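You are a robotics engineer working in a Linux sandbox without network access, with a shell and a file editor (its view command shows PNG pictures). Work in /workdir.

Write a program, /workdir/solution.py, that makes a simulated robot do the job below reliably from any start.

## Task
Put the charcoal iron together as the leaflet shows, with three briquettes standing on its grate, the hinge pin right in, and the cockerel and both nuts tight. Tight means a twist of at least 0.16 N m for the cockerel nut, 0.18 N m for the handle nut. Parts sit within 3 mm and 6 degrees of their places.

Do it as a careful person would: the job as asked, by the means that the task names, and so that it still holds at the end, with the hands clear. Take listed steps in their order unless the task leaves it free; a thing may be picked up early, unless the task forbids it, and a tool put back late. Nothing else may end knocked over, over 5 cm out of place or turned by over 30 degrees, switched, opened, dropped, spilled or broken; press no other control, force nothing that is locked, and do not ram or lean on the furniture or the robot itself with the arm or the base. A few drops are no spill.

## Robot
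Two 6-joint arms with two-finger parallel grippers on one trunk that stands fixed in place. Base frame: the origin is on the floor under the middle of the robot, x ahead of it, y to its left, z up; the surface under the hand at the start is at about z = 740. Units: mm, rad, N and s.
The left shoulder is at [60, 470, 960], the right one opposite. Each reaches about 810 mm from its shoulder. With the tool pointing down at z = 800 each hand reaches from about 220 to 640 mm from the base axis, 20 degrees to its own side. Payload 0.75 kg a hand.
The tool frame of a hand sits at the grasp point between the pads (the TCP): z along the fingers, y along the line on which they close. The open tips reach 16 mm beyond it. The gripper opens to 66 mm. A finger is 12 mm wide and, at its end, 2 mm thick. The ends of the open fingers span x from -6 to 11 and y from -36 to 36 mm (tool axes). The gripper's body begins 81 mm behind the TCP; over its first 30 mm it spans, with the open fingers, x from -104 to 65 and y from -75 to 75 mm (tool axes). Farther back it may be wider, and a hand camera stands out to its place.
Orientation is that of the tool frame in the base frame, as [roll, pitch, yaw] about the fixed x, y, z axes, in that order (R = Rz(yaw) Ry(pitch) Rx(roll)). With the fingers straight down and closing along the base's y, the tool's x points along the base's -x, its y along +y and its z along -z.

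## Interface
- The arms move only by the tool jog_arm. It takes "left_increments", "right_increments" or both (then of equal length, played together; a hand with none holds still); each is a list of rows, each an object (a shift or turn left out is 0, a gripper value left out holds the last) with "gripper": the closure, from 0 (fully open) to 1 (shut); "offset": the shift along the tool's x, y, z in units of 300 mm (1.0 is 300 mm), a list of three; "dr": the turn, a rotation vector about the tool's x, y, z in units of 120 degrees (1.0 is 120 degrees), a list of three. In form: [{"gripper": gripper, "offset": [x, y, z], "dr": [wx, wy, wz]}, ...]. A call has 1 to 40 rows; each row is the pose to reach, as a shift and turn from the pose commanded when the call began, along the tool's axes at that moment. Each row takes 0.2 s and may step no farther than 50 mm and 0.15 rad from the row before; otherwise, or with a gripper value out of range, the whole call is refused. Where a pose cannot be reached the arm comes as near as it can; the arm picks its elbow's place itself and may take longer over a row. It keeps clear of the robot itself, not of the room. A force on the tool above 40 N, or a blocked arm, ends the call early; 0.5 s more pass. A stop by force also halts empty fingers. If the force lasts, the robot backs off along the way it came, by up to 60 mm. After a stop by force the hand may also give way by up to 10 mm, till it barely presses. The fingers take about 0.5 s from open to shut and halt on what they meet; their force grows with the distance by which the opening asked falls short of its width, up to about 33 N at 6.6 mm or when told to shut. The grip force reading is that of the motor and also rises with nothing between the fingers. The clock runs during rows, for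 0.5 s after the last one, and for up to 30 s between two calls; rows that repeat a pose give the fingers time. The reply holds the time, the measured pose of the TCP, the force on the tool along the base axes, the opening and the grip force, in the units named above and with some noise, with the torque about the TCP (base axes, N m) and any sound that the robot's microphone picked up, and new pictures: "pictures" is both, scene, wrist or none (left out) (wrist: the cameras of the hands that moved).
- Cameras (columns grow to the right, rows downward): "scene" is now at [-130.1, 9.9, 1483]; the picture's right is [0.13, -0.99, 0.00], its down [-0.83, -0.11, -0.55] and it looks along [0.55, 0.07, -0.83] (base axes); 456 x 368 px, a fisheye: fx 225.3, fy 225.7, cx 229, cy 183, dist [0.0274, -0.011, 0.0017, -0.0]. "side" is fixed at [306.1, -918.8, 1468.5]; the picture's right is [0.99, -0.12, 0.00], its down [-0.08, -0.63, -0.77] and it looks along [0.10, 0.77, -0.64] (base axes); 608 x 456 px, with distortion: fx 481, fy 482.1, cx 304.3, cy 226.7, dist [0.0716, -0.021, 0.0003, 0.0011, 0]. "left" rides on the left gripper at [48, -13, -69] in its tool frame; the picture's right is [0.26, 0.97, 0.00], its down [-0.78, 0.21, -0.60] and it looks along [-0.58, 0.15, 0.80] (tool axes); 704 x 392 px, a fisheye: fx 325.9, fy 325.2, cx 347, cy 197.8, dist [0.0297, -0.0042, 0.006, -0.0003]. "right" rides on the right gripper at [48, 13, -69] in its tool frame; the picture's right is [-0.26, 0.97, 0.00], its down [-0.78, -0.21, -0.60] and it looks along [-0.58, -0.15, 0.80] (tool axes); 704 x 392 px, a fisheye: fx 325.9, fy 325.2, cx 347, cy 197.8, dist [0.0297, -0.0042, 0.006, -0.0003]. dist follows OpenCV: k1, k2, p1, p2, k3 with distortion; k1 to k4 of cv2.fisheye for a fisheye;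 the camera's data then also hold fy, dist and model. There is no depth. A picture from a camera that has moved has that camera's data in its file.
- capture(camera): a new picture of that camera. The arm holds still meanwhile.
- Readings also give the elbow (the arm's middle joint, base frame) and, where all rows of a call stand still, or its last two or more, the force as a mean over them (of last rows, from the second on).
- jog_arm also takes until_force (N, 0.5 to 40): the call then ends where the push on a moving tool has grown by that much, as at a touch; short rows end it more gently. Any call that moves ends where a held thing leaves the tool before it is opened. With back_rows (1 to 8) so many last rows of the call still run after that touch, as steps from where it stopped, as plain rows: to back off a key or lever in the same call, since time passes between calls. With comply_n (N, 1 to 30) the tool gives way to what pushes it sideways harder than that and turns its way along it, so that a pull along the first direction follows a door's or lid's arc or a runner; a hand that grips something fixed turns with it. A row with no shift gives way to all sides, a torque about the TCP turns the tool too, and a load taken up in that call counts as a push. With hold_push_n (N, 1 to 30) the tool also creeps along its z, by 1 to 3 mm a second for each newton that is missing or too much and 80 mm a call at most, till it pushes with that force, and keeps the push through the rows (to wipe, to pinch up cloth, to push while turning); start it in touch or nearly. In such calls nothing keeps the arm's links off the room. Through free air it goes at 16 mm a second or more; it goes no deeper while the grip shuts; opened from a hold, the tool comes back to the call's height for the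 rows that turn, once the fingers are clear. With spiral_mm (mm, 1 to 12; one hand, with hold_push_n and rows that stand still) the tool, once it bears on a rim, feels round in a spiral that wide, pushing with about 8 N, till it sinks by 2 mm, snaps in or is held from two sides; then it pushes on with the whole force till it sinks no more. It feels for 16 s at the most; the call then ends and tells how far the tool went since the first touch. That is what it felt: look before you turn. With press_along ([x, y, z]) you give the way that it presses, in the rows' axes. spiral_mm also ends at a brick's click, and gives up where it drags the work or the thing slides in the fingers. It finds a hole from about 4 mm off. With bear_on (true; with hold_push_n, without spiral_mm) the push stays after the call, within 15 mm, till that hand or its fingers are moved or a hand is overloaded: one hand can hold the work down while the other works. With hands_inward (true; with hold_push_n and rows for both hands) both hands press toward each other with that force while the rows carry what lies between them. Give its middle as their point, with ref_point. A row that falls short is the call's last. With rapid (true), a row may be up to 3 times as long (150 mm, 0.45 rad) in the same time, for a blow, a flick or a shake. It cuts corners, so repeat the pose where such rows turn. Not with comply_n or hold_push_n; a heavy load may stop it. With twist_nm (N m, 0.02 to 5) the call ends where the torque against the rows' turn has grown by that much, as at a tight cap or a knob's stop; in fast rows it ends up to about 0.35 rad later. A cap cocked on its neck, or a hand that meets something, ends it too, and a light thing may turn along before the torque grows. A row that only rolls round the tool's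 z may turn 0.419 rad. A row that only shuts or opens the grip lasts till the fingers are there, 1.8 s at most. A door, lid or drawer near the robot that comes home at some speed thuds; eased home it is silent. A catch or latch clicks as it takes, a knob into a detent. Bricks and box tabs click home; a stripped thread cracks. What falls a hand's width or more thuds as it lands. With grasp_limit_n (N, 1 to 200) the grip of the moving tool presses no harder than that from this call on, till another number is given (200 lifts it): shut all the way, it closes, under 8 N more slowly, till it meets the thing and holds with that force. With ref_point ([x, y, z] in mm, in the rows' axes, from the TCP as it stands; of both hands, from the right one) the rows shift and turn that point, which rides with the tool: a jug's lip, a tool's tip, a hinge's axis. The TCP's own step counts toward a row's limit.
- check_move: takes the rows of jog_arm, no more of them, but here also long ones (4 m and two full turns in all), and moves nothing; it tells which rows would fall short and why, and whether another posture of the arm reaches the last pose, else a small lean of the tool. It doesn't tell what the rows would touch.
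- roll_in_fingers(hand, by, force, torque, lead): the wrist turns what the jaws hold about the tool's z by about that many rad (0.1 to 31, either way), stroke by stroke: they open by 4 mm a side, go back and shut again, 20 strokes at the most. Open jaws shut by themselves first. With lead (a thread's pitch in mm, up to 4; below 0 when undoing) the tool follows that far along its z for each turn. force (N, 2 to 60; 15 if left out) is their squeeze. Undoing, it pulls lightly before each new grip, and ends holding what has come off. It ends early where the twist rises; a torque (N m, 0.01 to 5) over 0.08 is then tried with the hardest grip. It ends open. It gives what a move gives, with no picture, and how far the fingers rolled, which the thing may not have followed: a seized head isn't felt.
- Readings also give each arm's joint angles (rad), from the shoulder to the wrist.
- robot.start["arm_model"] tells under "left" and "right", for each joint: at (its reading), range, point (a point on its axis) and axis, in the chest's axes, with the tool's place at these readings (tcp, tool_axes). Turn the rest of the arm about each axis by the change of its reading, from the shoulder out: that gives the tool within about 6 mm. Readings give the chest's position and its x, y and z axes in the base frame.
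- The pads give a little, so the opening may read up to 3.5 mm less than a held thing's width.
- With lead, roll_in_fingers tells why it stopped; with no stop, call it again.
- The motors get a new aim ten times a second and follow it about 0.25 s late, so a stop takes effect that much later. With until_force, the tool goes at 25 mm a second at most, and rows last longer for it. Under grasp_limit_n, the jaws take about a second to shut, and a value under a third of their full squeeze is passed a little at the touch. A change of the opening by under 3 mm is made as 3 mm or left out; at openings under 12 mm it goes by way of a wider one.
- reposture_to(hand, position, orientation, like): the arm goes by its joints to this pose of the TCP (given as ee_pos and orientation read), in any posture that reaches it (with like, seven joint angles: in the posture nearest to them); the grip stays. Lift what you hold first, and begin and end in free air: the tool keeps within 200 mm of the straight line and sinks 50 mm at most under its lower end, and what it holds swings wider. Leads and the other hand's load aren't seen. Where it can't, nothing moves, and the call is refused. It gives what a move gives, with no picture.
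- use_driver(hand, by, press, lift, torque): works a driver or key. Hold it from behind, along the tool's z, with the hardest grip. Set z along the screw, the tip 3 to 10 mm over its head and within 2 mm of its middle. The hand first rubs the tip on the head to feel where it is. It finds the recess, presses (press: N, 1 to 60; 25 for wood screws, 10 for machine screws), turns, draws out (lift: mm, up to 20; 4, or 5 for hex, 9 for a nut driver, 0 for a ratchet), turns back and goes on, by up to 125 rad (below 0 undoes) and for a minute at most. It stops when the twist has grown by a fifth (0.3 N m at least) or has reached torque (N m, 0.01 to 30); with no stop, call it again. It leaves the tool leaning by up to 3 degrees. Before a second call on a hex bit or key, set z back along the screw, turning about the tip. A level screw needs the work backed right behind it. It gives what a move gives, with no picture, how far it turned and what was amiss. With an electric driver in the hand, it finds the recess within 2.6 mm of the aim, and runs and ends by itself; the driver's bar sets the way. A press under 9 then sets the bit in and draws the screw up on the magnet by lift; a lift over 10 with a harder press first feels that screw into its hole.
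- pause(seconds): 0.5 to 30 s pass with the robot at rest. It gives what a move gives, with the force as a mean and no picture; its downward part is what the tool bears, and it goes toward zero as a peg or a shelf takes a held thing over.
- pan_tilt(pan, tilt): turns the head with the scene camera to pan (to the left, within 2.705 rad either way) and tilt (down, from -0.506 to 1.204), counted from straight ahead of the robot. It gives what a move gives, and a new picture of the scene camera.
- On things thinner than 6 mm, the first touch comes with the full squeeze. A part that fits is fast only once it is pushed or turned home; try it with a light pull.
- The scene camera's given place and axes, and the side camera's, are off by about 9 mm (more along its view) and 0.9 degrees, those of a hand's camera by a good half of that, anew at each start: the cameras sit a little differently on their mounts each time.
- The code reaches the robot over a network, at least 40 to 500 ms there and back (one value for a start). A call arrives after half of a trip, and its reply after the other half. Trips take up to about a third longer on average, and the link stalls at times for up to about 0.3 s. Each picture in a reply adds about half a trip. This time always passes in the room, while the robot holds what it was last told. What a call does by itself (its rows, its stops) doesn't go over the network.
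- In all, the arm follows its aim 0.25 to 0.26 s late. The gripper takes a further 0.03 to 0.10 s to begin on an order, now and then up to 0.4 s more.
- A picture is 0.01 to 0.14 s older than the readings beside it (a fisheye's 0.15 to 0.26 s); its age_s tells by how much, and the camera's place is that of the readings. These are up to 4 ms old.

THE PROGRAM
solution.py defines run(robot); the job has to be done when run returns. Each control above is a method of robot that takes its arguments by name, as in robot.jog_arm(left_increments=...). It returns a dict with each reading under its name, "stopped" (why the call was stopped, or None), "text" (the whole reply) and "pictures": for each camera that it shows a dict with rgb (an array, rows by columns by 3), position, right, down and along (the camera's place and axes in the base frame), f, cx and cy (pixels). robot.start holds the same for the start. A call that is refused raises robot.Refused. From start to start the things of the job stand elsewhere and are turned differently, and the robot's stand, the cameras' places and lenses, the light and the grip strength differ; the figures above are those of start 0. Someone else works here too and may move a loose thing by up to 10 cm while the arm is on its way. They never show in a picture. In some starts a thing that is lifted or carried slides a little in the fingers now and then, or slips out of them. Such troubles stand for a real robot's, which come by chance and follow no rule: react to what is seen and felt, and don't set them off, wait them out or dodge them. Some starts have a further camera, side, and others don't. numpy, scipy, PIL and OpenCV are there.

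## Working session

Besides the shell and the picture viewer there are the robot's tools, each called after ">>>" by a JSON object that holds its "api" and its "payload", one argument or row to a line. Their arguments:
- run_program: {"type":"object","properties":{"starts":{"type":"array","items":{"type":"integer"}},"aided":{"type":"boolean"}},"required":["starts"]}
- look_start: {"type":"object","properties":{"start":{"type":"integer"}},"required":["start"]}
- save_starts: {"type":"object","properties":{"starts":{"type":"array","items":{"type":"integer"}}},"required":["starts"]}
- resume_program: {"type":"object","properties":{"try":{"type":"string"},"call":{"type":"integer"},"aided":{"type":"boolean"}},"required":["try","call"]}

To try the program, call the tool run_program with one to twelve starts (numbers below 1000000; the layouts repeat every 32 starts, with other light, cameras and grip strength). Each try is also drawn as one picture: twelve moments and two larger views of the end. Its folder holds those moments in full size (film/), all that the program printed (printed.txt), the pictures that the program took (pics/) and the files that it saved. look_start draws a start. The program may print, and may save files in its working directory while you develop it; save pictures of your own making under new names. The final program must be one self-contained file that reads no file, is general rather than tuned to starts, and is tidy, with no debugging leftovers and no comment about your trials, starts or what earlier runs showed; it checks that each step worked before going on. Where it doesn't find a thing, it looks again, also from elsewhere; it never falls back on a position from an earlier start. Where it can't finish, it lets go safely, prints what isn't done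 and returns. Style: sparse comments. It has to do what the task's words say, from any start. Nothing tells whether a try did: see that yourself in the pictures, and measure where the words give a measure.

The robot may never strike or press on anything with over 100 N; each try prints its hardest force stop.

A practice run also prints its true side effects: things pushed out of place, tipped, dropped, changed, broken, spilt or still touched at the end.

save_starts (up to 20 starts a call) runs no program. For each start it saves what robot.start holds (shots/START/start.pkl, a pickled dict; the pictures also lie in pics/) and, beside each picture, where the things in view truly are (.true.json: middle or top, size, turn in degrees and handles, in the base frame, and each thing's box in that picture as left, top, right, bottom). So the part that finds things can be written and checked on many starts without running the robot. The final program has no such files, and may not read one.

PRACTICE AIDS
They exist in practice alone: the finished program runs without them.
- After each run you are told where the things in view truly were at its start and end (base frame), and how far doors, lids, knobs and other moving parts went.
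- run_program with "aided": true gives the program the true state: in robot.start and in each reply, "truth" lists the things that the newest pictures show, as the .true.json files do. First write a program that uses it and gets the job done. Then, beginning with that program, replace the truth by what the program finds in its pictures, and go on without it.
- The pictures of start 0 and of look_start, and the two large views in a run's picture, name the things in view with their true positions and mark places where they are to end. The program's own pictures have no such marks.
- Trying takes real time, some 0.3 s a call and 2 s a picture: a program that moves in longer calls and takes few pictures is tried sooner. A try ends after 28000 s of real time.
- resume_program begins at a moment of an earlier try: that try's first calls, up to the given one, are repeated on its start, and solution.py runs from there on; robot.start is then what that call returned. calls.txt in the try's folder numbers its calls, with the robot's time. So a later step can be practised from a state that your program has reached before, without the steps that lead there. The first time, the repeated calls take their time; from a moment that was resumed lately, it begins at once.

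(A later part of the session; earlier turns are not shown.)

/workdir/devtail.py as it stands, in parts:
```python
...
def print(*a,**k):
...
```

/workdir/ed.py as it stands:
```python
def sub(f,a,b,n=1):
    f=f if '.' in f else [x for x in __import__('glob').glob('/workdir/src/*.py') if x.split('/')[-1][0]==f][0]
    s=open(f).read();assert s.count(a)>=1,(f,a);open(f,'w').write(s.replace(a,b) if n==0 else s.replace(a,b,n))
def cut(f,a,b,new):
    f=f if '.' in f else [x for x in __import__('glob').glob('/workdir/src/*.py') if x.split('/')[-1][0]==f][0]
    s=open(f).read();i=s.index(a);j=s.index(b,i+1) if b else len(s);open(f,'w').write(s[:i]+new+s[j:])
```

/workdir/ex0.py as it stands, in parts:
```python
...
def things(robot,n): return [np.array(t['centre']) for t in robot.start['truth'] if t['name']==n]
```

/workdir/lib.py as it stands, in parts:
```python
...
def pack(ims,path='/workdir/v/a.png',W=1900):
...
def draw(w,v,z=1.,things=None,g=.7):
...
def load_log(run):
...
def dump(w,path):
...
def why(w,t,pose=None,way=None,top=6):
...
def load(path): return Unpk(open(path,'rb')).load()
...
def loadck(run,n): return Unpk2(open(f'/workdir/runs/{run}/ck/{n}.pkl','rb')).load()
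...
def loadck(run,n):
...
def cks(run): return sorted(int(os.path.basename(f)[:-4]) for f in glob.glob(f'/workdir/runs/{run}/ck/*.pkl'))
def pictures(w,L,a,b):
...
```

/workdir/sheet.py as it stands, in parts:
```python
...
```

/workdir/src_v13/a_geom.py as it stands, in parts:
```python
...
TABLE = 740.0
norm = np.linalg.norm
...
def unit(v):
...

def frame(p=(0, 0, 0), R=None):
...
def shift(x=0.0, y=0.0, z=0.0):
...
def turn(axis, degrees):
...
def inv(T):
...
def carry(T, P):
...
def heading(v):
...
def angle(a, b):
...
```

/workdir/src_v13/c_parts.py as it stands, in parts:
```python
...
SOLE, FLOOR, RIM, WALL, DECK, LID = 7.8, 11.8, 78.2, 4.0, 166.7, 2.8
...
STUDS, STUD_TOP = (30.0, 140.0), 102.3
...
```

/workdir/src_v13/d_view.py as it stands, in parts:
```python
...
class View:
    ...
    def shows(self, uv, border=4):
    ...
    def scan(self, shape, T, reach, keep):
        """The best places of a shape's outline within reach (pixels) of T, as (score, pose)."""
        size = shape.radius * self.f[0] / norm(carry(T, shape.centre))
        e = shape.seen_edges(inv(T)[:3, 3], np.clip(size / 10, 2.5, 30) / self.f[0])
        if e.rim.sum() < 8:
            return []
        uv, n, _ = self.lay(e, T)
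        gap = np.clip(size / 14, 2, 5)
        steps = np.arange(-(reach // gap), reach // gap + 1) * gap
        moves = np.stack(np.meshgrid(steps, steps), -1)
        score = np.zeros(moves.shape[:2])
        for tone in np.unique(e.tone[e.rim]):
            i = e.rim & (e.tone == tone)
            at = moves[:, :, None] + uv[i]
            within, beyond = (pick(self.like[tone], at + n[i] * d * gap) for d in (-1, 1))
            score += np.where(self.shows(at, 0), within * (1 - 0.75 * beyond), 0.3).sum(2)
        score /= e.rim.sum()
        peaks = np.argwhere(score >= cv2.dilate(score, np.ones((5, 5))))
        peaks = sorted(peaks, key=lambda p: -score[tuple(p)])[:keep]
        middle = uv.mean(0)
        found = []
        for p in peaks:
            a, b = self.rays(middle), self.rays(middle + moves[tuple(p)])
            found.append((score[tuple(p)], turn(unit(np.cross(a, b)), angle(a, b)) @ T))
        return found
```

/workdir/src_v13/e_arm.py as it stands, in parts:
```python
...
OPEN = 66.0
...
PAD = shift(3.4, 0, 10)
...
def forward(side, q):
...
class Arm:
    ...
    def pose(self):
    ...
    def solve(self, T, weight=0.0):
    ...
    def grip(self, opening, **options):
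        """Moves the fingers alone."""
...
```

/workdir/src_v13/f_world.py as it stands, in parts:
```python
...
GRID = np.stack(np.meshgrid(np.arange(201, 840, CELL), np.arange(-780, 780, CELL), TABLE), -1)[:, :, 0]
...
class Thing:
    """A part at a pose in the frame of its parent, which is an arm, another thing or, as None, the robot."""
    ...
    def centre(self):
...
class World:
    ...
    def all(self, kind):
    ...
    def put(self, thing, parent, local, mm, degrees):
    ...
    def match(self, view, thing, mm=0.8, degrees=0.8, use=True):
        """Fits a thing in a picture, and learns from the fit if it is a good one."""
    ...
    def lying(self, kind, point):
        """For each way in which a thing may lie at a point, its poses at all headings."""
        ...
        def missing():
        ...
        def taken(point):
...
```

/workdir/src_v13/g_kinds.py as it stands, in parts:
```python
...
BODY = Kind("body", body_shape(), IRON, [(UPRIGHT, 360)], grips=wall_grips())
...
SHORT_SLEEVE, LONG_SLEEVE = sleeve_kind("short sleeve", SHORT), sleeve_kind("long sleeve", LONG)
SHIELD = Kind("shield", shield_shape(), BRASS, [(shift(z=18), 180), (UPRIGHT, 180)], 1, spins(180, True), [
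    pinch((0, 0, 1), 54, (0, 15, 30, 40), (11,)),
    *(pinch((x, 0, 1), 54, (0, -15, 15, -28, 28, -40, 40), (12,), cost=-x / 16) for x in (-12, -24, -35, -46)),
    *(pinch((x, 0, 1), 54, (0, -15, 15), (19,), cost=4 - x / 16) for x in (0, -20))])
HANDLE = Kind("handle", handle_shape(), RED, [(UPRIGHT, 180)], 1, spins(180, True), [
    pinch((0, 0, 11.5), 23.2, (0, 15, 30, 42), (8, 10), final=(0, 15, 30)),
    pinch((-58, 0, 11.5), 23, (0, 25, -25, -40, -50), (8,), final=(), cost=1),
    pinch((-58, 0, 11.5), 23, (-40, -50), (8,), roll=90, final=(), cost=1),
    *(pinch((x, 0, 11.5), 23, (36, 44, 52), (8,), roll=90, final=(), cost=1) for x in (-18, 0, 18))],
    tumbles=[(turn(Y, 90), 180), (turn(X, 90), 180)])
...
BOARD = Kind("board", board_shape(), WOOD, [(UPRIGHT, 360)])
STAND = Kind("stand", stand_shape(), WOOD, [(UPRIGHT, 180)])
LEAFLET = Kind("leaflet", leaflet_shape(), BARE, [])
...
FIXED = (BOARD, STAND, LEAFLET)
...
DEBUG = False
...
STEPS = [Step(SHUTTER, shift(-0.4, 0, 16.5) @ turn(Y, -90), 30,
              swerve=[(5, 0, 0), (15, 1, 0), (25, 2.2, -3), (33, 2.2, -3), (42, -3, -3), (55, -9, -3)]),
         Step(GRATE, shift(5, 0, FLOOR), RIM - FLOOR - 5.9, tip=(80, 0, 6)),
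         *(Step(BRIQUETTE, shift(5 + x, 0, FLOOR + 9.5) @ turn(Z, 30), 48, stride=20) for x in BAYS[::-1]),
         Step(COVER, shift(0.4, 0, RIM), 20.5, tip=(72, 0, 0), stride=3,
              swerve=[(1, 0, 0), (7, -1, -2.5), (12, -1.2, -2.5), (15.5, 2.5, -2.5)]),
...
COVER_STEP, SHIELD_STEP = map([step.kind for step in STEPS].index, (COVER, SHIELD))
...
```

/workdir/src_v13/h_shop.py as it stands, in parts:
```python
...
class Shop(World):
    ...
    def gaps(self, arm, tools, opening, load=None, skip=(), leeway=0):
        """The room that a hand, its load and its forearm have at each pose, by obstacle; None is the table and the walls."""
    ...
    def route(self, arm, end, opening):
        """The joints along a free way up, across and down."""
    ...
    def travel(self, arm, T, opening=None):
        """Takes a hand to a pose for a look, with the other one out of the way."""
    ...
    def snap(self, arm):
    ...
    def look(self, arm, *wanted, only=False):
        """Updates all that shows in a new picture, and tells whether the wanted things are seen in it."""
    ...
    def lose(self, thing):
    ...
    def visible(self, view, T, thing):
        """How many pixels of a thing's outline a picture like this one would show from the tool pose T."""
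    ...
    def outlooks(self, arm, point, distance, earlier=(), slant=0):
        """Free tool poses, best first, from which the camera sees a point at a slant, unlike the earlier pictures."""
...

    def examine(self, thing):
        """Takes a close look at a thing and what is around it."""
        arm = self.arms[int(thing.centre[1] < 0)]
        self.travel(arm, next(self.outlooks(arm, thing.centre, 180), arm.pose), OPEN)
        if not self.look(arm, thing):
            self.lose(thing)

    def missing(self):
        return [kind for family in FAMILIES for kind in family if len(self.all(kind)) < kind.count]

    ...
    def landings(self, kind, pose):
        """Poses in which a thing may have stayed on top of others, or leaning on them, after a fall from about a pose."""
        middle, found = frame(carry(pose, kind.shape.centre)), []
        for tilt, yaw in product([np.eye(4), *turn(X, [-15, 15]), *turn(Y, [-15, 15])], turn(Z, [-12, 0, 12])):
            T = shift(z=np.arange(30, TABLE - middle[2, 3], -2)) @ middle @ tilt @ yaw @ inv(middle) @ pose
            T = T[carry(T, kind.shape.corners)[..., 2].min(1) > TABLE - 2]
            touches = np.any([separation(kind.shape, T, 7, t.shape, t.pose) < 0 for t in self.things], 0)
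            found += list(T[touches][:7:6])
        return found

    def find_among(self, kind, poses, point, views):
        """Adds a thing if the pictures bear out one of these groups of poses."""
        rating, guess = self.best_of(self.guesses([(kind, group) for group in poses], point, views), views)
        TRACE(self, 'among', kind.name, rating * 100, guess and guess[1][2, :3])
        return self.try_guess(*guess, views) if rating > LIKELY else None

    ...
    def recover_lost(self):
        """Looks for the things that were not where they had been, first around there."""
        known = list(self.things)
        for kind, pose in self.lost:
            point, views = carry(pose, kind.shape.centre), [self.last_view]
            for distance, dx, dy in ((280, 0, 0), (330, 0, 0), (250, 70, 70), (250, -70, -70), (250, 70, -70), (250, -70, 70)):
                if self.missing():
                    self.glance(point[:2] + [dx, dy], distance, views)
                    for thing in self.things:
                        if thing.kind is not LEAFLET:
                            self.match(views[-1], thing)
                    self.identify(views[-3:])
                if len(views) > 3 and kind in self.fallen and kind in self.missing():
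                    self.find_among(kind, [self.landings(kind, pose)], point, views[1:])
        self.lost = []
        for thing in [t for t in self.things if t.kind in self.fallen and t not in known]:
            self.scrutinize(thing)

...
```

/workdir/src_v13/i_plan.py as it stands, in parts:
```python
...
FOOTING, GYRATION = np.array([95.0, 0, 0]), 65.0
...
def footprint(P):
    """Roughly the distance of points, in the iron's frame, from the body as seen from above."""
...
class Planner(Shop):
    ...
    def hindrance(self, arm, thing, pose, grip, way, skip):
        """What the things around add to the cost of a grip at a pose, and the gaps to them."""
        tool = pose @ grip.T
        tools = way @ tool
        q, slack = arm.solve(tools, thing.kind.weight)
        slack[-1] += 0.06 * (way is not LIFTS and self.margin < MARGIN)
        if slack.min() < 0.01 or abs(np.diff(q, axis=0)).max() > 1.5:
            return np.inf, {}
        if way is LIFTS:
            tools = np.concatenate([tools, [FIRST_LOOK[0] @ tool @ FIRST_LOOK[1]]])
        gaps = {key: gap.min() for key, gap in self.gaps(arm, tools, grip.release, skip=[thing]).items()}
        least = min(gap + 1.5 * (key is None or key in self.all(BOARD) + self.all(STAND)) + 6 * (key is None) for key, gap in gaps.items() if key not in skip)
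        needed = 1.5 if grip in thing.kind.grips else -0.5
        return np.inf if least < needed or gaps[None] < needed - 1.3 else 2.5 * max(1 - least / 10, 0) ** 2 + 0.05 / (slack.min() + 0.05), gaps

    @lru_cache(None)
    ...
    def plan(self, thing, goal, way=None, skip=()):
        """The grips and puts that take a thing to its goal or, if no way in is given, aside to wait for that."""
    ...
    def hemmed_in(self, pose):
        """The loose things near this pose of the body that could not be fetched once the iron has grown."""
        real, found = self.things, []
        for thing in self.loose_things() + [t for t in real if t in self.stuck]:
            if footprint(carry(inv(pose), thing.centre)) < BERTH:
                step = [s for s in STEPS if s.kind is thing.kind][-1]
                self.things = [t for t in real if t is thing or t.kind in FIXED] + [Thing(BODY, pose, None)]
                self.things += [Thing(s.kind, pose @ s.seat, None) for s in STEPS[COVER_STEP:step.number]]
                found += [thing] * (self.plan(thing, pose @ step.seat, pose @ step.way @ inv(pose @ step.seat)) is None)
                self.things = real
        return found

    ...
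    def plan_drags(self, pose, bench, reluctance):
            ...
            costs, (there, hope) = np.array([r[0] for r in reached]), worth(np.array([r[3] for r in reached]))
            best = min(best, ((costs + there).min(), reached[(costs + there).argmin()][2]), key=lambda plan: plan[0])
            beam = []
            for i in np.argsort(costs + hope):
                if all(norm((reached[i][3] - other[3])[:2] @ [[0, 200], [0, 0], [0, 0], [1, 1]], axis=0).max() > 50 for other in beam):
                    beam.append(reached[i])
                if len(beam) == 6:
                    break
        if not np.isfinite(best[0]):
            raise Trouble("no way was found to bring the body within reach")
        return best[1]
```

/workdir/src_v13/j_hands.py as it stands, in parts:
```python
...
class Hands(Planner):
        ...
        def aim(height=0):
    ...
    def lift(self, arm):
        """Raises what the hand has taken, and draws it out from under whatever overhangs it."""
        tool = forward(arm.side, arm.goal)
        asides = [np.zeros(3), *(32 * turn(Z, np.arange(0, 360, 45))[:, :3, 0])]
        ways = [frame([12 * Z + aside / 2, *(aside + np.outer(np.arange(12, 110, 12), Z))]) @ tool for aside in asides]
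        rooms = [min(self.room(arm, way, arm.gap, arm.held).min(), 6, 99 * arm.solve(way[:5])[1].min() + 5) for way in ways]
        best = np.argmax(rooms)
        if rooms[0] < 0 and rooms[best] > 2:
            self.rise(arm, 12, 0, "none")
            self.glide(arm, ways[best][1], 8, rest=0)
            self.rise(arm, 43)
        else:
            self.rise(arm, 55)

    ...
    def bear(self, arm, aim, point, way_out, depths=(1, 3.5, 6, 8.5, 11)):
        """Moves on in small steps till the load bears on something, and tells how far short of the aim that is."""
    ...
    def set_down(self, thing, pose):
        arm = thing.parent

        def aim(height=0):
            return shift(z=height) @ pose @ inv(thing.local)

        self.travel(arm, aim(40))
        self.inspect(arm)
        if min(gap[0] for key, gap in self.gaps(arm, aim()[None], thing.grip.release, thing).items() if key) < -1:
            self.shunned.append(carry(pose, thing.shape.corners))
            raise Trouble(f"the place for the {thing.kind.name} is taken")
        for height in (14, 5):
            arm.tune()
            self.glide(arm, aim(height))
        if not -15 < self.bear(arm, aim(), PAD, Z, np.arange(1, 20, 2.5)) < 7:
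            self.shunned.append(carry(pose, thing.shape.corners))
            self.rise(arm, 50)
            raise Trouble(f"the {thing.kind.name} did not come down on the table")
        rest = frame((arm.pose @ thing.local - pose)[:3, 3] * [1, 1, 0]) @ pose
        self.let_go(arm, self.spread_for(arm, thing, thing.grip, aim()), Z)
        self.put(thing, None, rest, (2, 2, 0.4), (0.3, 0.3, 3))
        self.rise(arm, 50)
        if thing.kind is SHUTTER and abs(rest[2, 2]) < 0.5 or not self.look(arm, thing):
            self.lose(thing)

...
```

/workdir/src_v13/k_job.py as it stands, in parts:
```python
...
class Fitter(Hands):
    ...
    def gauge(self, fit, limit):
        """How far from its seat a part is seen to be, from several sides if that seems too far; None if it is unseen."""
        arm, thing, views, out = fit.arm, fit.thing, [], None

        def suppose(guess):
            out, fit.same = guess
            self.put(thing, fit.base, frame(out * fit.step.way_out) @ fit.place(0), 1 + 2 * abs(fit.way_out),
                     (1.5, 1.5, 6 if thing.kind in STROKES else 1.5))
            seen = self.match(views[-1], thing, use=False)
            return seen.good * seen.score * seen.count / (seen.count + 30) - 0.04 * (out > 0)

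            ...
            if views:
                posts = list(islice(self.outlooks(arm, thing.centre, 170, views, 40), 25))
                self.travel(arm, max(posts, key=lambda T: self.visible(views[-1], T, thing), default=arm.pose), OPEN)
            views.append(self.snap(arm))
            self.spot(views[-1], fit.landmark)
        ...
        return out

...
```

```bash
cd /workdir; awk '$1>=181 && $1<=225' runs/041_start220/trace.txt | cut -c1-170; cat > t40.py <<'E'
exec(open('/workdir/lib.py').read())
w=loadck('041_start219',325)
b=w.all(BODY)[0]
for t in w.things: print(t.kind.name,t.centre.round(), round(float(footprint(carry(inv(b.pose),t.centre)))), t in w.stuck)
print([t.kind.name for t in w.hemmed_in(b.pose)])
for ck in (325,520):
    w=loadck('041_start219',ck);b=w.all(BODY)[0]
    t=min(w.all(SHORT_SLEEVE),key=lambda t:norm(t.centre-[446,13,750]))
    print(ck,b.pose[:3,3],t.pose.round(2))
    why(w,t)
    for st in STEPS[8:10]:
        ch=w.plan(t,b.pose@st.seat,b.pose@st.way@inv(b.pose@st.seat))
        print(st.number,ch and [(l.arm.name,l.pose[:3,3].round()) for l in ch])
E
OMP_NUM_THREADS=1 python3 t40.py; python3 sheet.py 041_start220 132,134,146,158,182 0,0,1056,588 0.5
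```

```text
181 505s !! Trying again: the shutter did not come down on the table
181 505s == CK 0 cpu84
181 505s plan shutter[ 408. -541.  795.] NONE
181 505s plan shutter[ 408. -541.  795.] NONE
182 509s look r shutter:0.76/0.71[ 0.9 -0.5 -0.2][-0.2 -0.4  0.7]
190 520s bear r gap17.2 F[2. 1. 0.] -11.3 [-1.6  0.  -2.2]
193 524s look r shutter:-
193 524s lost shutter[ 560. -420.  764.]
193 524s == CK 0 cpu85
195 531s identify missing []
195 531s plan shutter[ 549. -422.  746.] r25@[ 549. -422.] r65@[374. -10.]
199 550s look r shutter:0.82/1.00[-0.3 -0.5 -0.4][-0.   0.4  0.1]
200 552s look r shutter:0.90/0.82[ 0.  -0.3 -0.3][0.3 0.4 0.1]
201 554s look r shutter:0.85/0.77[ 0.1  0.1 -0.2][0.4 0.8 0.1]
203 557s reached r gap28.0 F[ 0. -0.  3.] [-0.4 -1.  -0.2]
204 558s close r gap17.2 F[ 2. -0.  3.] w17.6
205 560s look r shutter:0.87/0.78[-0.2  0.4  0. ][ 0.1  1.3 -0.7]
205 560s == CK 0 cpu87
205 560s plan shutter[ 548. -422.  800.] r25@[ 548. -422.] r66@[374. -10.]
207 571s look r body:0.53/0.49[-0.4  0.6  0.2][ 0.2 -0.1 -0.7] shutter:0.87/0.78[-0.1  0.1 -0.3][ 0.2 -0.3 -0.2]
208 573s look r body:0.54/0.58[ 0.4  0.2 -0.2][ 0.3 -0.  -0.3] shutter:0.87/0.78[-0.   0.  -0.2][ 0.2 -0.3 -0.1]
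209 575s look r body:0.57/0.55[ 0.2 -0.1 -0.3][-0.2 -0.2  0.3] shutter:0.89/0.78[-0.   0.  -0.1][ 0.1 -0.3 -0. ]
210 577s approach r gap17.2 F[-4. -4.  4.] [-1.   1.7 -0.9]
213 582s approach r gap17.2 F[-5. -5.  4.] [-0.6  1.7  0.5]
216 586s approach r gap17.2 F[-5. -6.  3.] [-1.3  1.5  0.7]
219 591s approach r gap17.2 F[-5. -4.  2.] [-0.6  1.9 -0.9]
220 593s slide r gap17.2 F[-4. -5.  4.] 25 [-0.6  1.9  0.6] -0.6
221 594s slide r gap17.2 F[-6. -4.  2.] 21.0 [-1.1  1.1  0.3] -0.3
222 596s slide r gap17.2 F[-5. -5.  3.] 12.5 [0.1 0.4 0.2] -0.2
223 598s slide r gap17.2 F[-2. -4.  3.] 4.0 [-0.9 -0.7 -0.5] 0.5
225 600s bear r gap17.2 F[-1. -4.  8.] -0.3 [-0.9 -0.7 -3.2]
lid [371.  52. 870.] -53 False
body [372.  51. 788.] -53 False
grate [373.  37. 780.] -52 False
board [ 420. -199.  752.] 130 False
leaflet [878. 100. 874.] 461 False
shield [ 686. -139.  759.] 267 False
stand [ 687. -140.  749.] 268 False
briquette [373.  34. 784.] -53 False
briquette [372. -12. 784.] -50 False
briquette [371.  82. 783.] -48 False
handle [ 550. -118.  752.] 131 False
nut [ 564. -399.  748.] 354 False
nut [ 617. -339.  748.] 296 False
shutter [374. -55. 780.] -15 False
hinge pin [ 466. -266.  757.] 198 False
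cockerel [ 359. -356.  751.] 286 False
long sleeve [ 551. -251.  759.] 184 False
short sleeve [446.  14. 750.] 20 False
long sleeve [ 460. -390.  748.] 343 False
short sleeve [ 399. -109.  758.] 40 False
[]
325 [373.57 -47.86 740.32] [[  1.     0.03  -0.   446.13]
 [ -0.03   1.    -0.    13.53]
 [  0.     0.     1.   740.05]
 [  0.     0.     0.     1.  ]]
  short sleeve [446.  14. 750.] 159 options
     l g9 w16.2 lean45 c1.9 e2.1 body1.6 lid1.9
     l g8 w16.2 lean45 c1.5 einf lid1.1 body1.2
     l g7 w16.2 lean45 c1.9 einf lid-0.2 body0.4
     l g6 w16.2 lean45 c1.5 einf lid-0.6 body-0.5
     l g2 w16.2 lean15 c0.8 einf lid-1.9 body-1.9
     l g0 w16.2 lean0 c1.3 einf body-2.0 lid-1.7
8 [('left', array([446.,  14., 740.])), ('left', array([520., 180., 740.])), ('left', array([520., 180., 740.])), ('left', array([373., -18., 821.]))]
9 [('left', array([446.,  14., 740.])), ('left', array([490., 210., 740.])), ('left', array([490., 210., 740.])), ('left', array([371.,  92., 821.]))]
520 [374.24 -47.37 740.2 ] [[  1.     0.03  -0.   446.13]
 [ -0.03   1.    -0.    13.45]
 [  0.     0.     1.   740.04]
 [  0.     0.     0.     1.  ]]
  short sleeve [446.  13. 750.] 159 options
     l g9 w16.2 lean45 c1.9 einf body1.4 lid1.6
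     l g8 w16.2 lean45 c1.5 einf lid0.9 body1.0
     l g7 w16.2 lean45 c1.9 einf lid-0.3 body0.2
     l g6 w16.2 lean45 c1.5 einf lid-0.8 body-0.7
     l g4 w16.2 lean30 c0.9 einf body-2.0 lid-1.8
     l g2 w16.2 lean15 c0.8 einf lid-2.0 body-1.9
8 None
9 None
```

View /workdir/v/a.png

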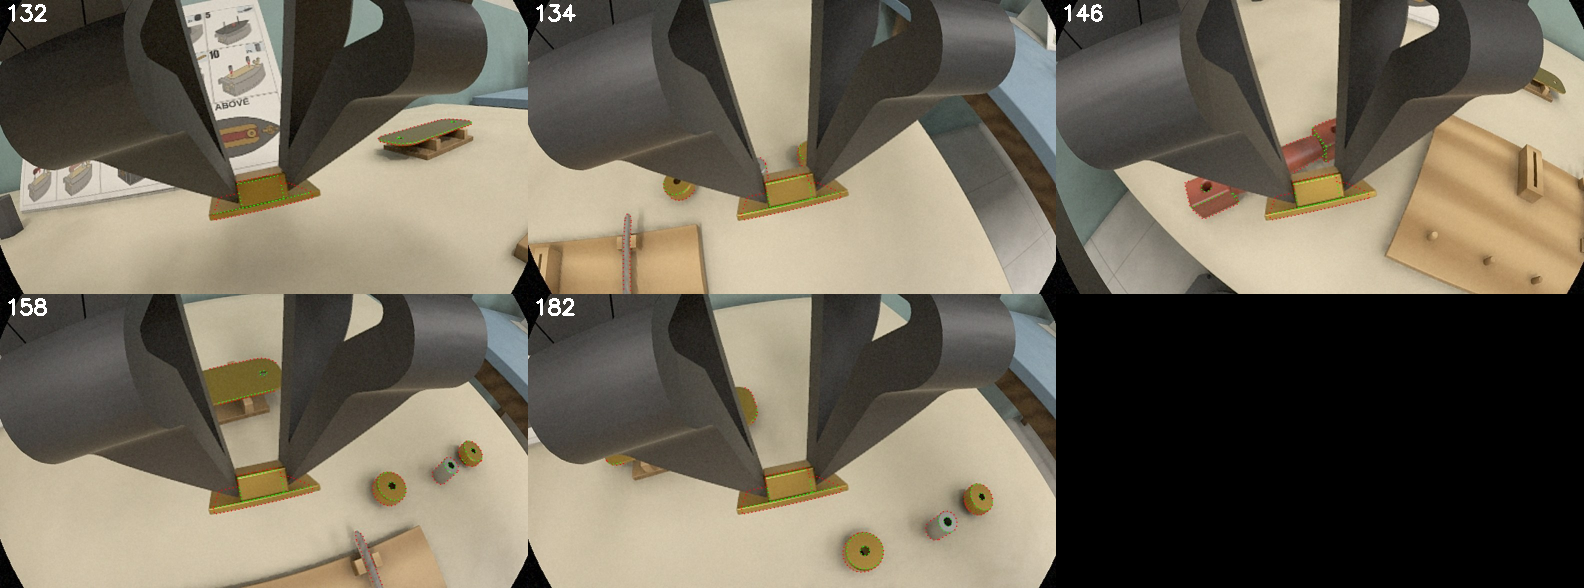

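```bash
cd /workdir; cat > e4.py <<'E'
from ed import *
cut('h','    def examine(self, thing):','    def missing(self):','''    def clearest(self, arm, thing, views):
        """A tool pose, unlike those of the earlier pictures, from which much of a thing shows."""
        posts = islice(self.outlooks(arm, thing.centre, 170, views, 40), 25)
        return max(posts, key=lambda T: self.visible(views[-1], T, thing), default=arm.pose)

    def examine(self, thing):
        """Takes a close look at a thing and what is around it, if need be from several sides."""
        arm, views = self.arms[int(thing.centre[1] < 0)], []
        while len(views) < 3:
            above = next(self.outlooks(arm, thing.centre, 180), arm.pose)
            self.travel(arm, self.clearest(arm, thing, views) if views else above, OPEN)
            if self.look(arm, thing):
                return
            views.append(self.last_view)
        self.lose(thing)

''')
sub('k','''                posts = list(islice(self.outlooks(arm, thing.centre, 170, views, 40), 25))
                self.travel(arm, max(posts, key=lambda T: self.visible(views[-1], T, thing), default=arm.pose), OPEN)
''','''                self.travel(arm, self.clearest(arm, thing, views), OPEN)
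''')
sub('h','''            found += list(T[touches][:7:6])
        return found
''','''            found += list(T[touches][:7:6])
        for body in self.all(BODY) if kind in (SHIELD, HANDLE) and kind in self.fallen else ():
            height = next(step for step in STEPS if step.kind is kind).seat[2, 3]
            for stud, droop in product(STUDS, (0, 12)) if norm(body.centre - middle[:3, 3]) < 220 else ():
                swung = turn(Z, np.arange(0, 360, 12)) @ turn(Y, droop) @ shift(np.ptp(STUDS) / 2)
                found += list(body.pose @ shift(stud, 0, height) @ swung)
        return found
''')
sub('h','"""Poses in which a thing may have stayed on top of others, or leaning on them, after a fall from about a pose."""',
 '"""Poses in which a thing that fell from about a pose may lie on others, lean on them or hang on one stud."""')
sub('h','''                if len(views) > 3 and kind in self.fallen and kind in self.missing():
                    self.find_among(kind, [self.landings(kind, pose)], point, views[1:])
''','''                if len(views) > 3 and kind in self.fallen and kind in self.missing():
                    self.find_among(kind, [self.landings(kind, pose)], point, views[1:])
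            if kind in self.missing() and kind not in self.fallen:
                self.find_among(kind, [[pose]], point, views[1:])
''')
sub('i','needed = 1.5 if grip in thing.kind.grips else -0.5','needed = 0.5 + self.margin / 3 if grip in thing.kind.grips else -0.5')
sub('i','''                self.things = [t for t in real if t is thing or t.kind in FIXED] + [Thing(BODY, pose, None)]
                self.things += [Thing(s.kind, pose @ s.seat, None) for s in STEPS[COVER_STEP:step.number]]
                found += [thing] * (self.plan(thing, pose @ step.seat, pose @ step.way @ inv(pose @ step.seat)) is None)
''','''                T = frame(1.5 * unit((thing.centre - carry(pose, FOOTING)) * [1, 1, 0])) @ pose
                self.things = [t for t in real if t is thing or t.kind in FIXED] + [Thing(BODY, T, None)]
                self.things += [Thing(s.kind, T @ s.seat, None) for s in STEPS[COVER_STEP:step.number]]
                found += [thing] * (self.plan(thing, T @ step.seat, T @ step.way @ inv(T @ step.seat)) is None)
''')
sub('i','''        if not np.isfinite(best[0]):
            raise''','''        if banned and not np.isfinite(best[0]):
            self.failures.clear()
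            raise''')
sub('j','if not -15 < self.bear(arm, aim(), PAD, Z, np.arange(1, 20, 2.5)) < 7:','if not -27 < self.bear(arm, aim(), PAD, Z, np.arange(1, 32, 2.5)) < 7:')
sub('f','''        peaks = np.argwhere(''','''        for leaflet in self.all(LEAFLET):
            behind, aside, _ = carry(inv(leaflet.pose), GRID).transpose(2, 0, 1)
            like[(behind > 0) & (abs(aside) < 235)] = 0
        peaks = np.argwhere(''')
E
python3 e4.py; grep -n -A8 "def leaflet_shape" src/c_parts.py; grep -n "STUD" src/c_parts.py | head -5
cat > t41.py <<'E'
exec(open('/workdir/lib.py').read())
w=loadck('041_start219',577);t=max(w.all(SHORT_SLEEVE),key=lambda t:t.centre[0]);print(carry(inv(w.all(LEAFLET)[0].pose),t.centre))
for r in sorted(glob.glob('runs/0[234]*')):
    r=os.path.basename(r)
    try:
        c=cks(r)
        if r[:3] not in('041','038','036','034','033','032'): continue
        w=loadck(r,c[1]);L=w.all(LEAFLET)[0]
        P=[(carry(inv(L.pose),t.centre)[:2].round(),t.kind.name) for t in w.things if t is not L]
        print(r,max([p for p in P if abs(p[0][1])<250],key=lambda p:p[0][0]))
    except Exception as e: pass
w=loadck('041_start219',325);b=w.all(BODY)[0];print([t.kind.name for t in w.hemmed_in(b.pose)])
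w=loadck('041_start219',520);b=w.all(BODY)[0];w.margin=-1;t=min(w.all(SHORT_SLEEVE),key=lambda t:norm(t.centre-[446,13,750]));st=STEPS[8]
print(w.plan(t,b.pose@st.seat,b.pose@st.way@inv(b.pose@st.seat)) is not None)
E
OMP_NUM_THREADS=1 python3 t41.py; awk '$1>=770 && $1<=800' runs/041_start264/trace.txt | cut -c1-150
```

```text
136:def leaflet_shape():
137-    side = [(0, 0), (200, 0), (129, 265), (122, 268), (-3, 3)]
138-    return Shape([prism(side, -207, 207, STEEL, drawn=False).moved(turn(X, 90))])
139-
140-
141-@lru_cache(None)
142-def finger_shape(gap):
143-    side = np.array([(8.4, 16), (19.7, -39.5), (26.8, -46.7), (28.8, -52.9), (28.4, -59.6), (26.8, -65.4),
144-                     (24, -81), (-26, -81), (-20.6, -39.5), (-1.5, 16)])
11:FRONT_STUD, FRONT_TOP = 189.0, 92.4
12:STUDS, STUD_TOP = (30.0, 140.0), 102.3
46:              lathe([(2.8, RIM), (2.8, FRONT_TOP)], STEEL, 12, FRONT_STUD),
64:                  mark(circle(4.4, 12, FRONT_STUD + 0.3), LID, IRON),
65:                  *(lathe([(2.8, LID), (2.8, STUD_TOP)], STEEL, 12, x) for x in STUDS),
[   5.28 -198.55    8.18]
032_start166 (array([-50., 158.]), 'briquette')
032_start172 (array([-38., 231.]), 'briquette')
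032_start180 (array([-104., -233.]), 'stand')
032_start190 (array([-98.,  42.]), 'body')
033_start192 (array([-152., -154.]), 'shield')
033_start193 (array([-52., 222.]), 'briquette')
033_start194 (array([ -67., -154.]), 'shutter')
033_start195 (array([-67., -28.]), 'short sleeve')
034_start197 (array([-70., 222.]), 'briquette')
034_start199 (array([ -90., -182.]), 'shield')
034_start200 (array([ -61., -226.]), 'shield')
034_start202 (array([-70.,   5.]), 'long sleeve')
036_start203 (array([-66., 161.]), 'briquette')
036_start205 (array([-121.,  114.]), 'briquette')
036_start206 (array([-81., 187.]), 'briquette')
036_start208 (array([-89., 132.]), 'briquette')
038_start209 (array([  37., -248.]), 'long sleeve')
038_start211 (array([-85., -19.]), 'handle')
038_start213 (array([-74., 200.]), 'briquette')
038_start214 (array([-50., -83.]), 'short sleeve')
041_start216 (array([-87., 210.]), 'handle')
041_start217 (array([-56.,  33.]), 'briquette')
041_start218 (array([-50., -52.]), 'shutter')
041_start219 (array([ -94., -239.]), 'shield')
041_start220 (array([-68., 155.]), 'briquette')
041_start221 (array([-130.,  101.]), 'briquette')
041_start235 (array([-65., 161.]), 'briquette')
041_start264 (array([ -63., -216.]), 'shield')
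041_start275 (array([-86., -19.]), 'handle')
041_start278 (array([-51., -93.]), 'short sleeve')
['short sleeve']
True
770 1877s leap lid[368. -33. 870.] -18 score0.00 n0 share0.00 False
770 1877s leap lid[368. -33. 870.] 18 score0.20 n50 share0.05 False
770 1877s look r lid:- shield:0.86/0.69[-0.5  0.1 -0. ][-0.1 -0.3  0.1]
771 1881s look r lid:0.66/0.56[ 0.3 -0.  -0.4][-0.3  0.5 -0.2] shield:0.93/0.68[-0.6  0.1 -0. ][-0.3 -0.4 -0. ]
772 1884s look r lid:0.68/0.35[-0.3  0.1 -0.4][ 0.   0.  -0.2] shield:0.85/0.69[-0.1  0.   0. ][-0.1  0.   0. ]
775 1890s !! Trying again: the right arm was halted: stopped in row 3 (right hand): the held thing left the tool; the commanded pose is now the measur
776 1892s == CK 10 cpu237
777 1893s look r shield:-
777 1893s seated shield[355. -27. 842.] [0. 0. 0.] [0. 0. 0.] score0.01 n349 share0.50
779 1898s look r shield:-
779 1898s seated shield[355. -27. 842.] [0. 0. 0.] [0. 0. 0.] score0.09 n727 share0.96
780 1904s look r shield:-
780 1904s seated shield[355. -27. 842.] [0. 0. 0.] [0. 0. 0.] score0.07 n735 share0.96
780 1904s lost shield[355. -27. 842.]
781 1911s identify missing ['shield']
782 1916s identify missing ['shield']
786 1934s identify missing ['shield']
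786 1934s among shield 0.0 None
788 1945s identify missing ['shield']
788 1945s among shield 0.0 None
790 1954s identify missing ['shield']
790 1954s among shield 0.0 None
792 1966s identify missing ['shield']
792 1966s among shield 0.0 None
792 1966s !! Trying again: the shield has fallen off
792 1966s == CK 10 cpu253
```

```bash
cd /workdir; python3 -c "
from ed import *
sub('f','abs(aside) < 235','abs(aside) < 215')"
cat > t42.py <<'E'
exec(open('/workdir/lib.py').read())
def TRACE(w,what,*a):
    if what=='among': print(what,a)
run='041_start264';L=load_log(run);w=loadck(run,776);w.screens=[]
sh=w.all(SHIELD)[0];pose=sh.pose;w.lose(sh);V=[]
for n,arm in pictures(w,L,776,792):
    v=w.snap(arm);V.append(v)
    for t in w.things:
        if t.kind is not LEAFLET: w.match(v,t)
    print(n,arm.name,[t.kind.name for t in v.seen])
point=carry(pose,SHIELD.shape.centre)
t0=time.time()
t=w.find_among(SHIELD,[w.landings(SHIELD,pose)],point,V[3:6]);print(time.time()-t0)
print(t and (t.centre,t.rating,heading(t.pose[:,0]),angle(t.pose[:3,2],Z)))
if t:
    w.things.remove(t)
    t2=w.find_among(SHIELD,[*w.lying(SHIELD,t.centre),w.landings(SHIELD,t.pose)],t.centre,V[1:3]);print(time.time()-t0)
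    print(t2 and (t2.centre,t2.rating,heading(t2.pose[:,0]),angle(t2.pose[:3,2],Z)))
    if not t2: w.things.append(t)
    t=t2 or t
    b=w.all(BODY)[0];st=STEPS[10]
    ch=w.plan(t,b.pose@st.seat,b.pose@st.way@inv(b.pose@st.seat))
    print(ch and [(l.arm.name,l.pose[:3,3].round(),l.grip.T[:3,3].round()) for l in ch]);why(w,t)
    pack([draw(w,v) for v in V[:6]],W=2120)
    pickle.dump(t.pose,open('v/hung.pkl','wb'))
E
OMP_NUM_THREADS=1 python3 t42.py
```

```text
777 right ['lid', 'body', 'short sleeve']
779 right ['lid', 'board', 'hinge pin', 'short sleeve']
780 right ['lid', 'body', 'board', 'hinge pin', 'long sleeve', 'cockerel']
781 right ['lid', 'body', 'board', 'hinge pin', 'long sleeve', 'short sleeve', 'cockerel']
782 right ['lid', 'body', 'stand', 'hinge pin', 'long sleeve', 'short sleeve', 'cockerel']
786 left ['lid', 'nut', 'long sleeve', 'long sleeve', 'short sleeve']
788 right ['lid', 'body', 'board', 'stand', 'handle', 'hinge pin', 'nut']
790 right ['lid', 'body', 'board', 'stand', 'long sleeve']
792 left ['lid', 'body', 'hinge pin']
among ('shield', np.float64(79.66496435478955), array([-0.21,  0.  ,  0.98]))
2.696899175643921
(array([296.11, -55.78, 823.95]), np.float64(0.7966496435478955), np.float64(-97.47344920909146), np.float64(25.50374608804356))
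among ('shield', np.float64(88.5897210351712), array([-0.4 ,  0.15,  0.9 ]))
6.848742723464966
(array([295.99, -55.48, 822.81]), np.float64(0.885897210351712), np.float64(-97.54244561150485), np.float64(25.538911654566522))
[('right', array([296., -55., 822.]), array([-27.,  -0.,  13.])), ('right', array([354., -27., 842.]), array([-27.,  -0.,  13.]))]
  shield [296. -55. 823.] 170 options
     l g45 w54 lean10 c0.5 e0.3 lid8.6 body10.4
     r g55 w54 lean13 c0.8 e0.3 lid21.2 platform21.4
     r g41 w54 lean13 c0.8 e0.3 lid13.0 body13.2
     r g37 w54 lean26 c0.9 e0.3 lid14.2 body14.3
     r g36 w54 lean26 c1.0 e0.3 lid14.3 body14.4
     l g59 w54 lean10 c0.7 e0.5 body16.2 lid16.6
```

View /workdir/v/a.png

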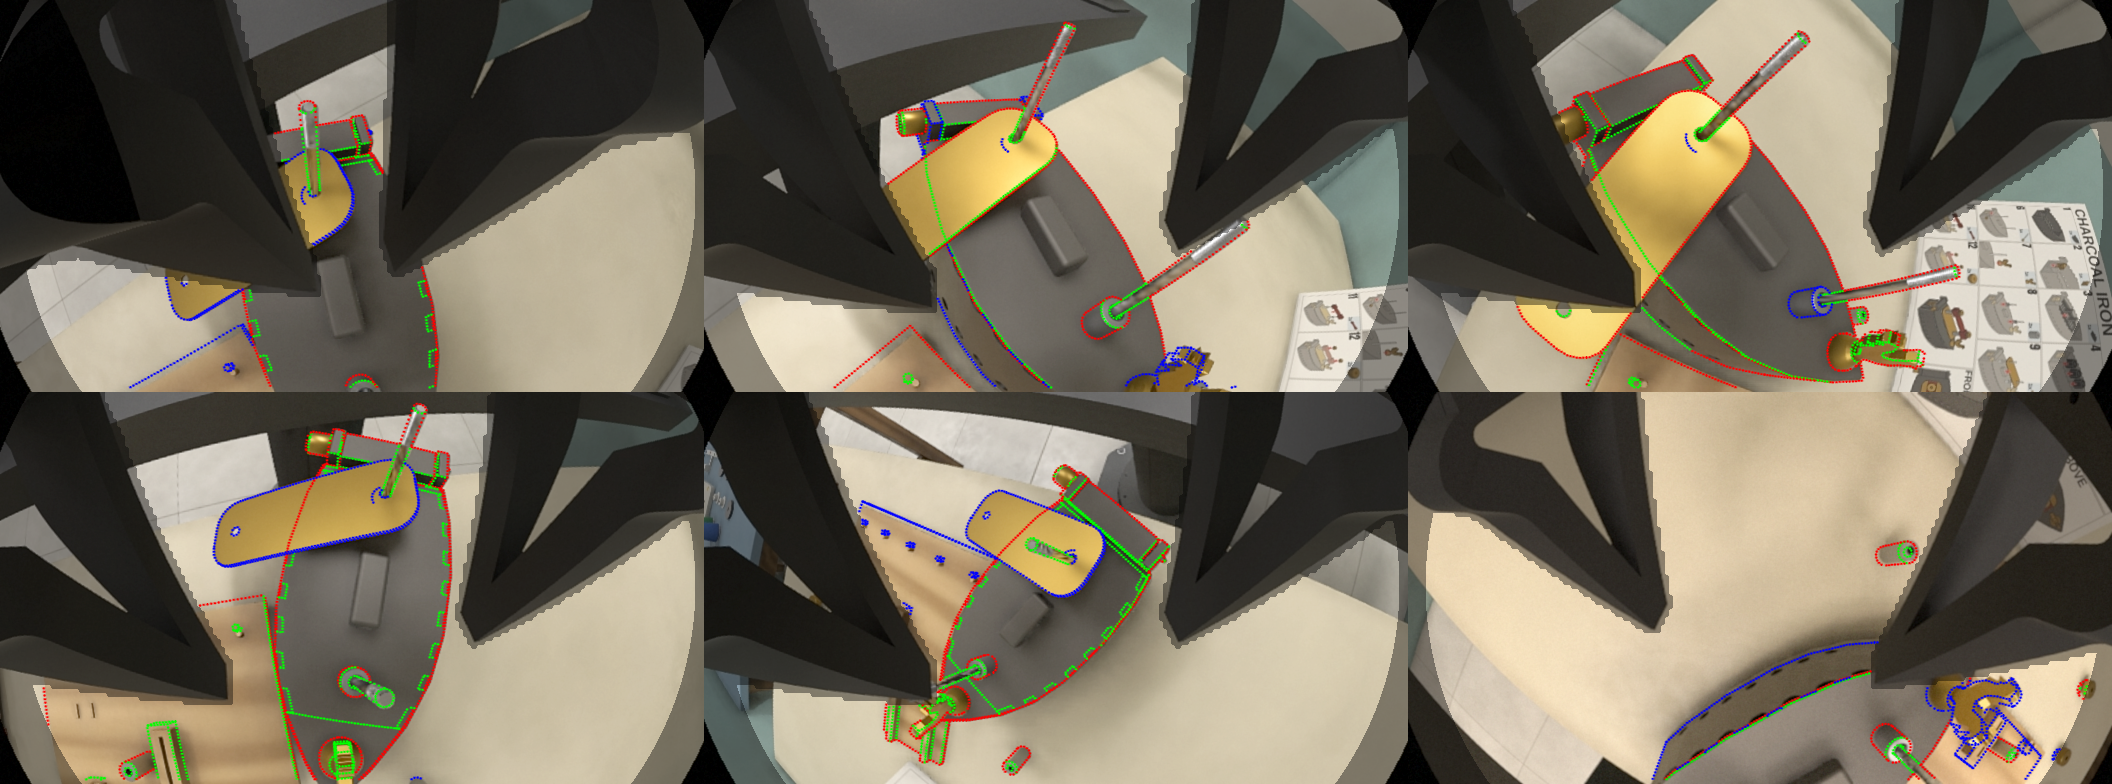

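```bash
cd /workdir; python3 - <<'E'
from ed import *
sub('h','product(STUDS, (0, 12))','product(STUDS, (0, 22))')
sub('j','if rooms[0] < 0 and rooms[best] > 2:','if rooms[0] < 0 and rooms[best] > 2 and arm.held.centre[2] < TABLE + 55:')
sub('j','"""Raises what the hand has taken, and draws it out from under whatever overhangs it."""','"""Raises what the hand has taken. On the table, it is drawn out from under whatever overhangs it."""')
sub('i','''        least = min(gap + 1.5 * (key is None or key in self.all(BOARD) + self.all(STAND)) + 6 * (key is None) for key, gap in gaps.items() if key not in skip)
''','''        allowed = {None: 7.5, **dict.fromkeys(self.all(BOARD) + self.all(STAND), 1.5)}
        least = min(gap + allowed.get(key, 0) for key, gap in gaps.items() if key not in skip)
''')
sub('i','''        return np.inf if least < needed or gaps[None] < needed - 1.3 else 2.5 * max(1 - least / 10, 0) ** 2 + 0.05 / (slack.min() + 0.05), gaps
''','''        if least < needed or gaps[None] < needed - 1.3:
            return np.inf, gaps
        return 2.5 * max(1 - least / 10, 0) ** 2 + 0.05 / (slack.min() + 0.05), gaps
''')
E
cat > fin.sh <<'E'
#!/bin/bash
cd /workdir; cat src/*.py | grep -v -E '^\s*TRACE\(|DEBUG' > ${1:-solution.py}; python3 -c "
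exec(open('${1:-solution.py}').read())" && echo built
E
chmod +x fin.sh; ./fin.sh v/final.py; grep -n -i -E "trace|debug" v/final.py; awk 'length>132{print FILENAME": "FNR": "length}' v/final.py; python3 -m pyflakes v/final.py 2>&1 | head; head -30 v/final.py; grep -n "#" v/final.py | cut -c1-150
cat > t43.py <<'E'
exec(open('/workdir/lib.py').read())
w=loadck('041_start264',776);w.screens=[];sh=w.all(SHIELD)[0];w.put(sh,None,pickle.load(open('v/hung.pkl','rb')),1,1)
b=w.all(BODY)[0];st=STEPS[10]
ch=w.plan(sh,b.pose@st.seat,b.pose@st.way@inv(b.pose@st.seat));l=ch[0];arm=l.arm
T=shift(z=55)@l.pose@l.grip.T
q=arm.solve(T)[0];arm.goal=q;arm.read=q-arm.offsets;arm.gap=54
w.put(sh,arm,inv(l.same@l.grip.T),1,1);arm.held=sh
end=arm.solve(shift(z=st.entry+25)@ch[1].pose@l.grip.T)[0]
print(T[:3,3],b.pose[2,3]+RIM+STUD_TOP)
for U in forward(arm.side,np.array(w.route(arm,end,54))): print(U[:3,3].round(),[carry(U@sh.local,[s*55,0,1]).round() for s in(-1,1)])
E
OMP_NUM_THREADS=1 python3 t43.py
```

```text
built
1040:        loose = np.sqrt(np.trace(S[:3, :3])) > 12
1150:            unsure = np.sqrt(np.trace(self.P[view.arm.slot, view.arm.slot]))
1167:        self.loosen(thing, (4 + np.sqrt(np.trace((camera @ self.P @ camera.T)[:3, :3]))) * np.array([1, 1, 0]), 0)
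v/final.py: 1591: 135
v/final.py: 1772: 137
v/final.py: 1844: 134
v/final.py: 1872: 145
v/final.py: 1931: 134
v/final.py: 1959: 135
python3.13: No module named pyflakes
"""Assembles the charcoal iron with two arms, guided by the cameras on the hands.

The parts' edges are fitted in the pictures, and one Kalman filter follows the parts' poses together with
the errors of the arms' joints and camera mounts. Lengths are in mm, poses are 4 x 4 matrices.
"""
import copy
from collections import Counter
from contextlib import suppress
from functools import lru_cache
from itertools import islice, product
from types import SimpleNamespace

import cv2
import numpy as np
from scipy.ndimage import minimum_filter, uniform_filter
from scipy.spatial import ConvexHull
from scipy.spatial.transform import Rotation

DEG = np.pi / 180
X, Y, Z = np.eye(3)
TABLE = 740.0
norm = np.linalg.norm


class Trouble(Exception):
    """A step did not work."""


class Missing(Trouble):
    """A thing is nowhere to be seen."""
33:# Geometry
108:# Shapes
245:# The parts. The iron's frame has its origin under the rear wall, x toward the nose and z up.
418:# Pictures
639:# The arms. Their six joints are the waist, shoulder, elbow, forearm roll, wrist pitch and wrist roll.
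643:# With these limits the left elbow stays under the shelf on the wall
880:# What is known of the things on the table
882:LIKELY = 0.42  # the least rating of a find
1003:    # Seeing
1038:        if thing.kind is PIN:  # its thin grey shank shows only faintly
1092:            if near[0] > 0.75:  # the top reaches up to the robot's platform
1221:# How the parts lie and how they are held
1282:    tumbles=[(turn(Y, -164), 360), (turn(Y, -73), 360)], stops=2)  # from the second it topples onto its back
1311:CRADLE = shift(-11.3, -70, 16.3) @ turn(Y, 90)  # the board's rest for the pin
1354:# Degrees a stroke, how high over the seat the nut is gripped, and the hand's lift and opening to turn back
1356:WIND = 148  # the wrist's roll at the end of a stroke
1357:TWIST = 0.24  # N m
1360:# Moving the hands among the things, and looking at them
1362:MARGIN = 3  # kept free round the gripper's body, where that can be done
1667:# Planning grips, and where the heavy body is dragged to
1673:BERTH = 110  # nearer to the iron, a loose thing may be hard to get at
1674:RELAY = {COVER: 16, SHIELD: 16, GRATE: 6}  # what it costs to set a part down and take it anew
1969:# Taking parts and putting them down
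2158:# The assembly
2317:        if fit.step.kind is COVER and out < 11:  # its tongue is between the lugs, so only its nose can go sideways
2327:        slender = step.kind is PIN  # it turns in the fingers if it is pushed long against the lugTraceback (most recent call last):
  File "/workdir/t43.py", line 6, in <module>
    q=arm.solve(T)[0];arm.goal=q;arm.read=q-arm.offsets;arm.gap=54
                      ^^^^^^^^
AttributeError: property 'goal' of 'Arm' object has no setter
```

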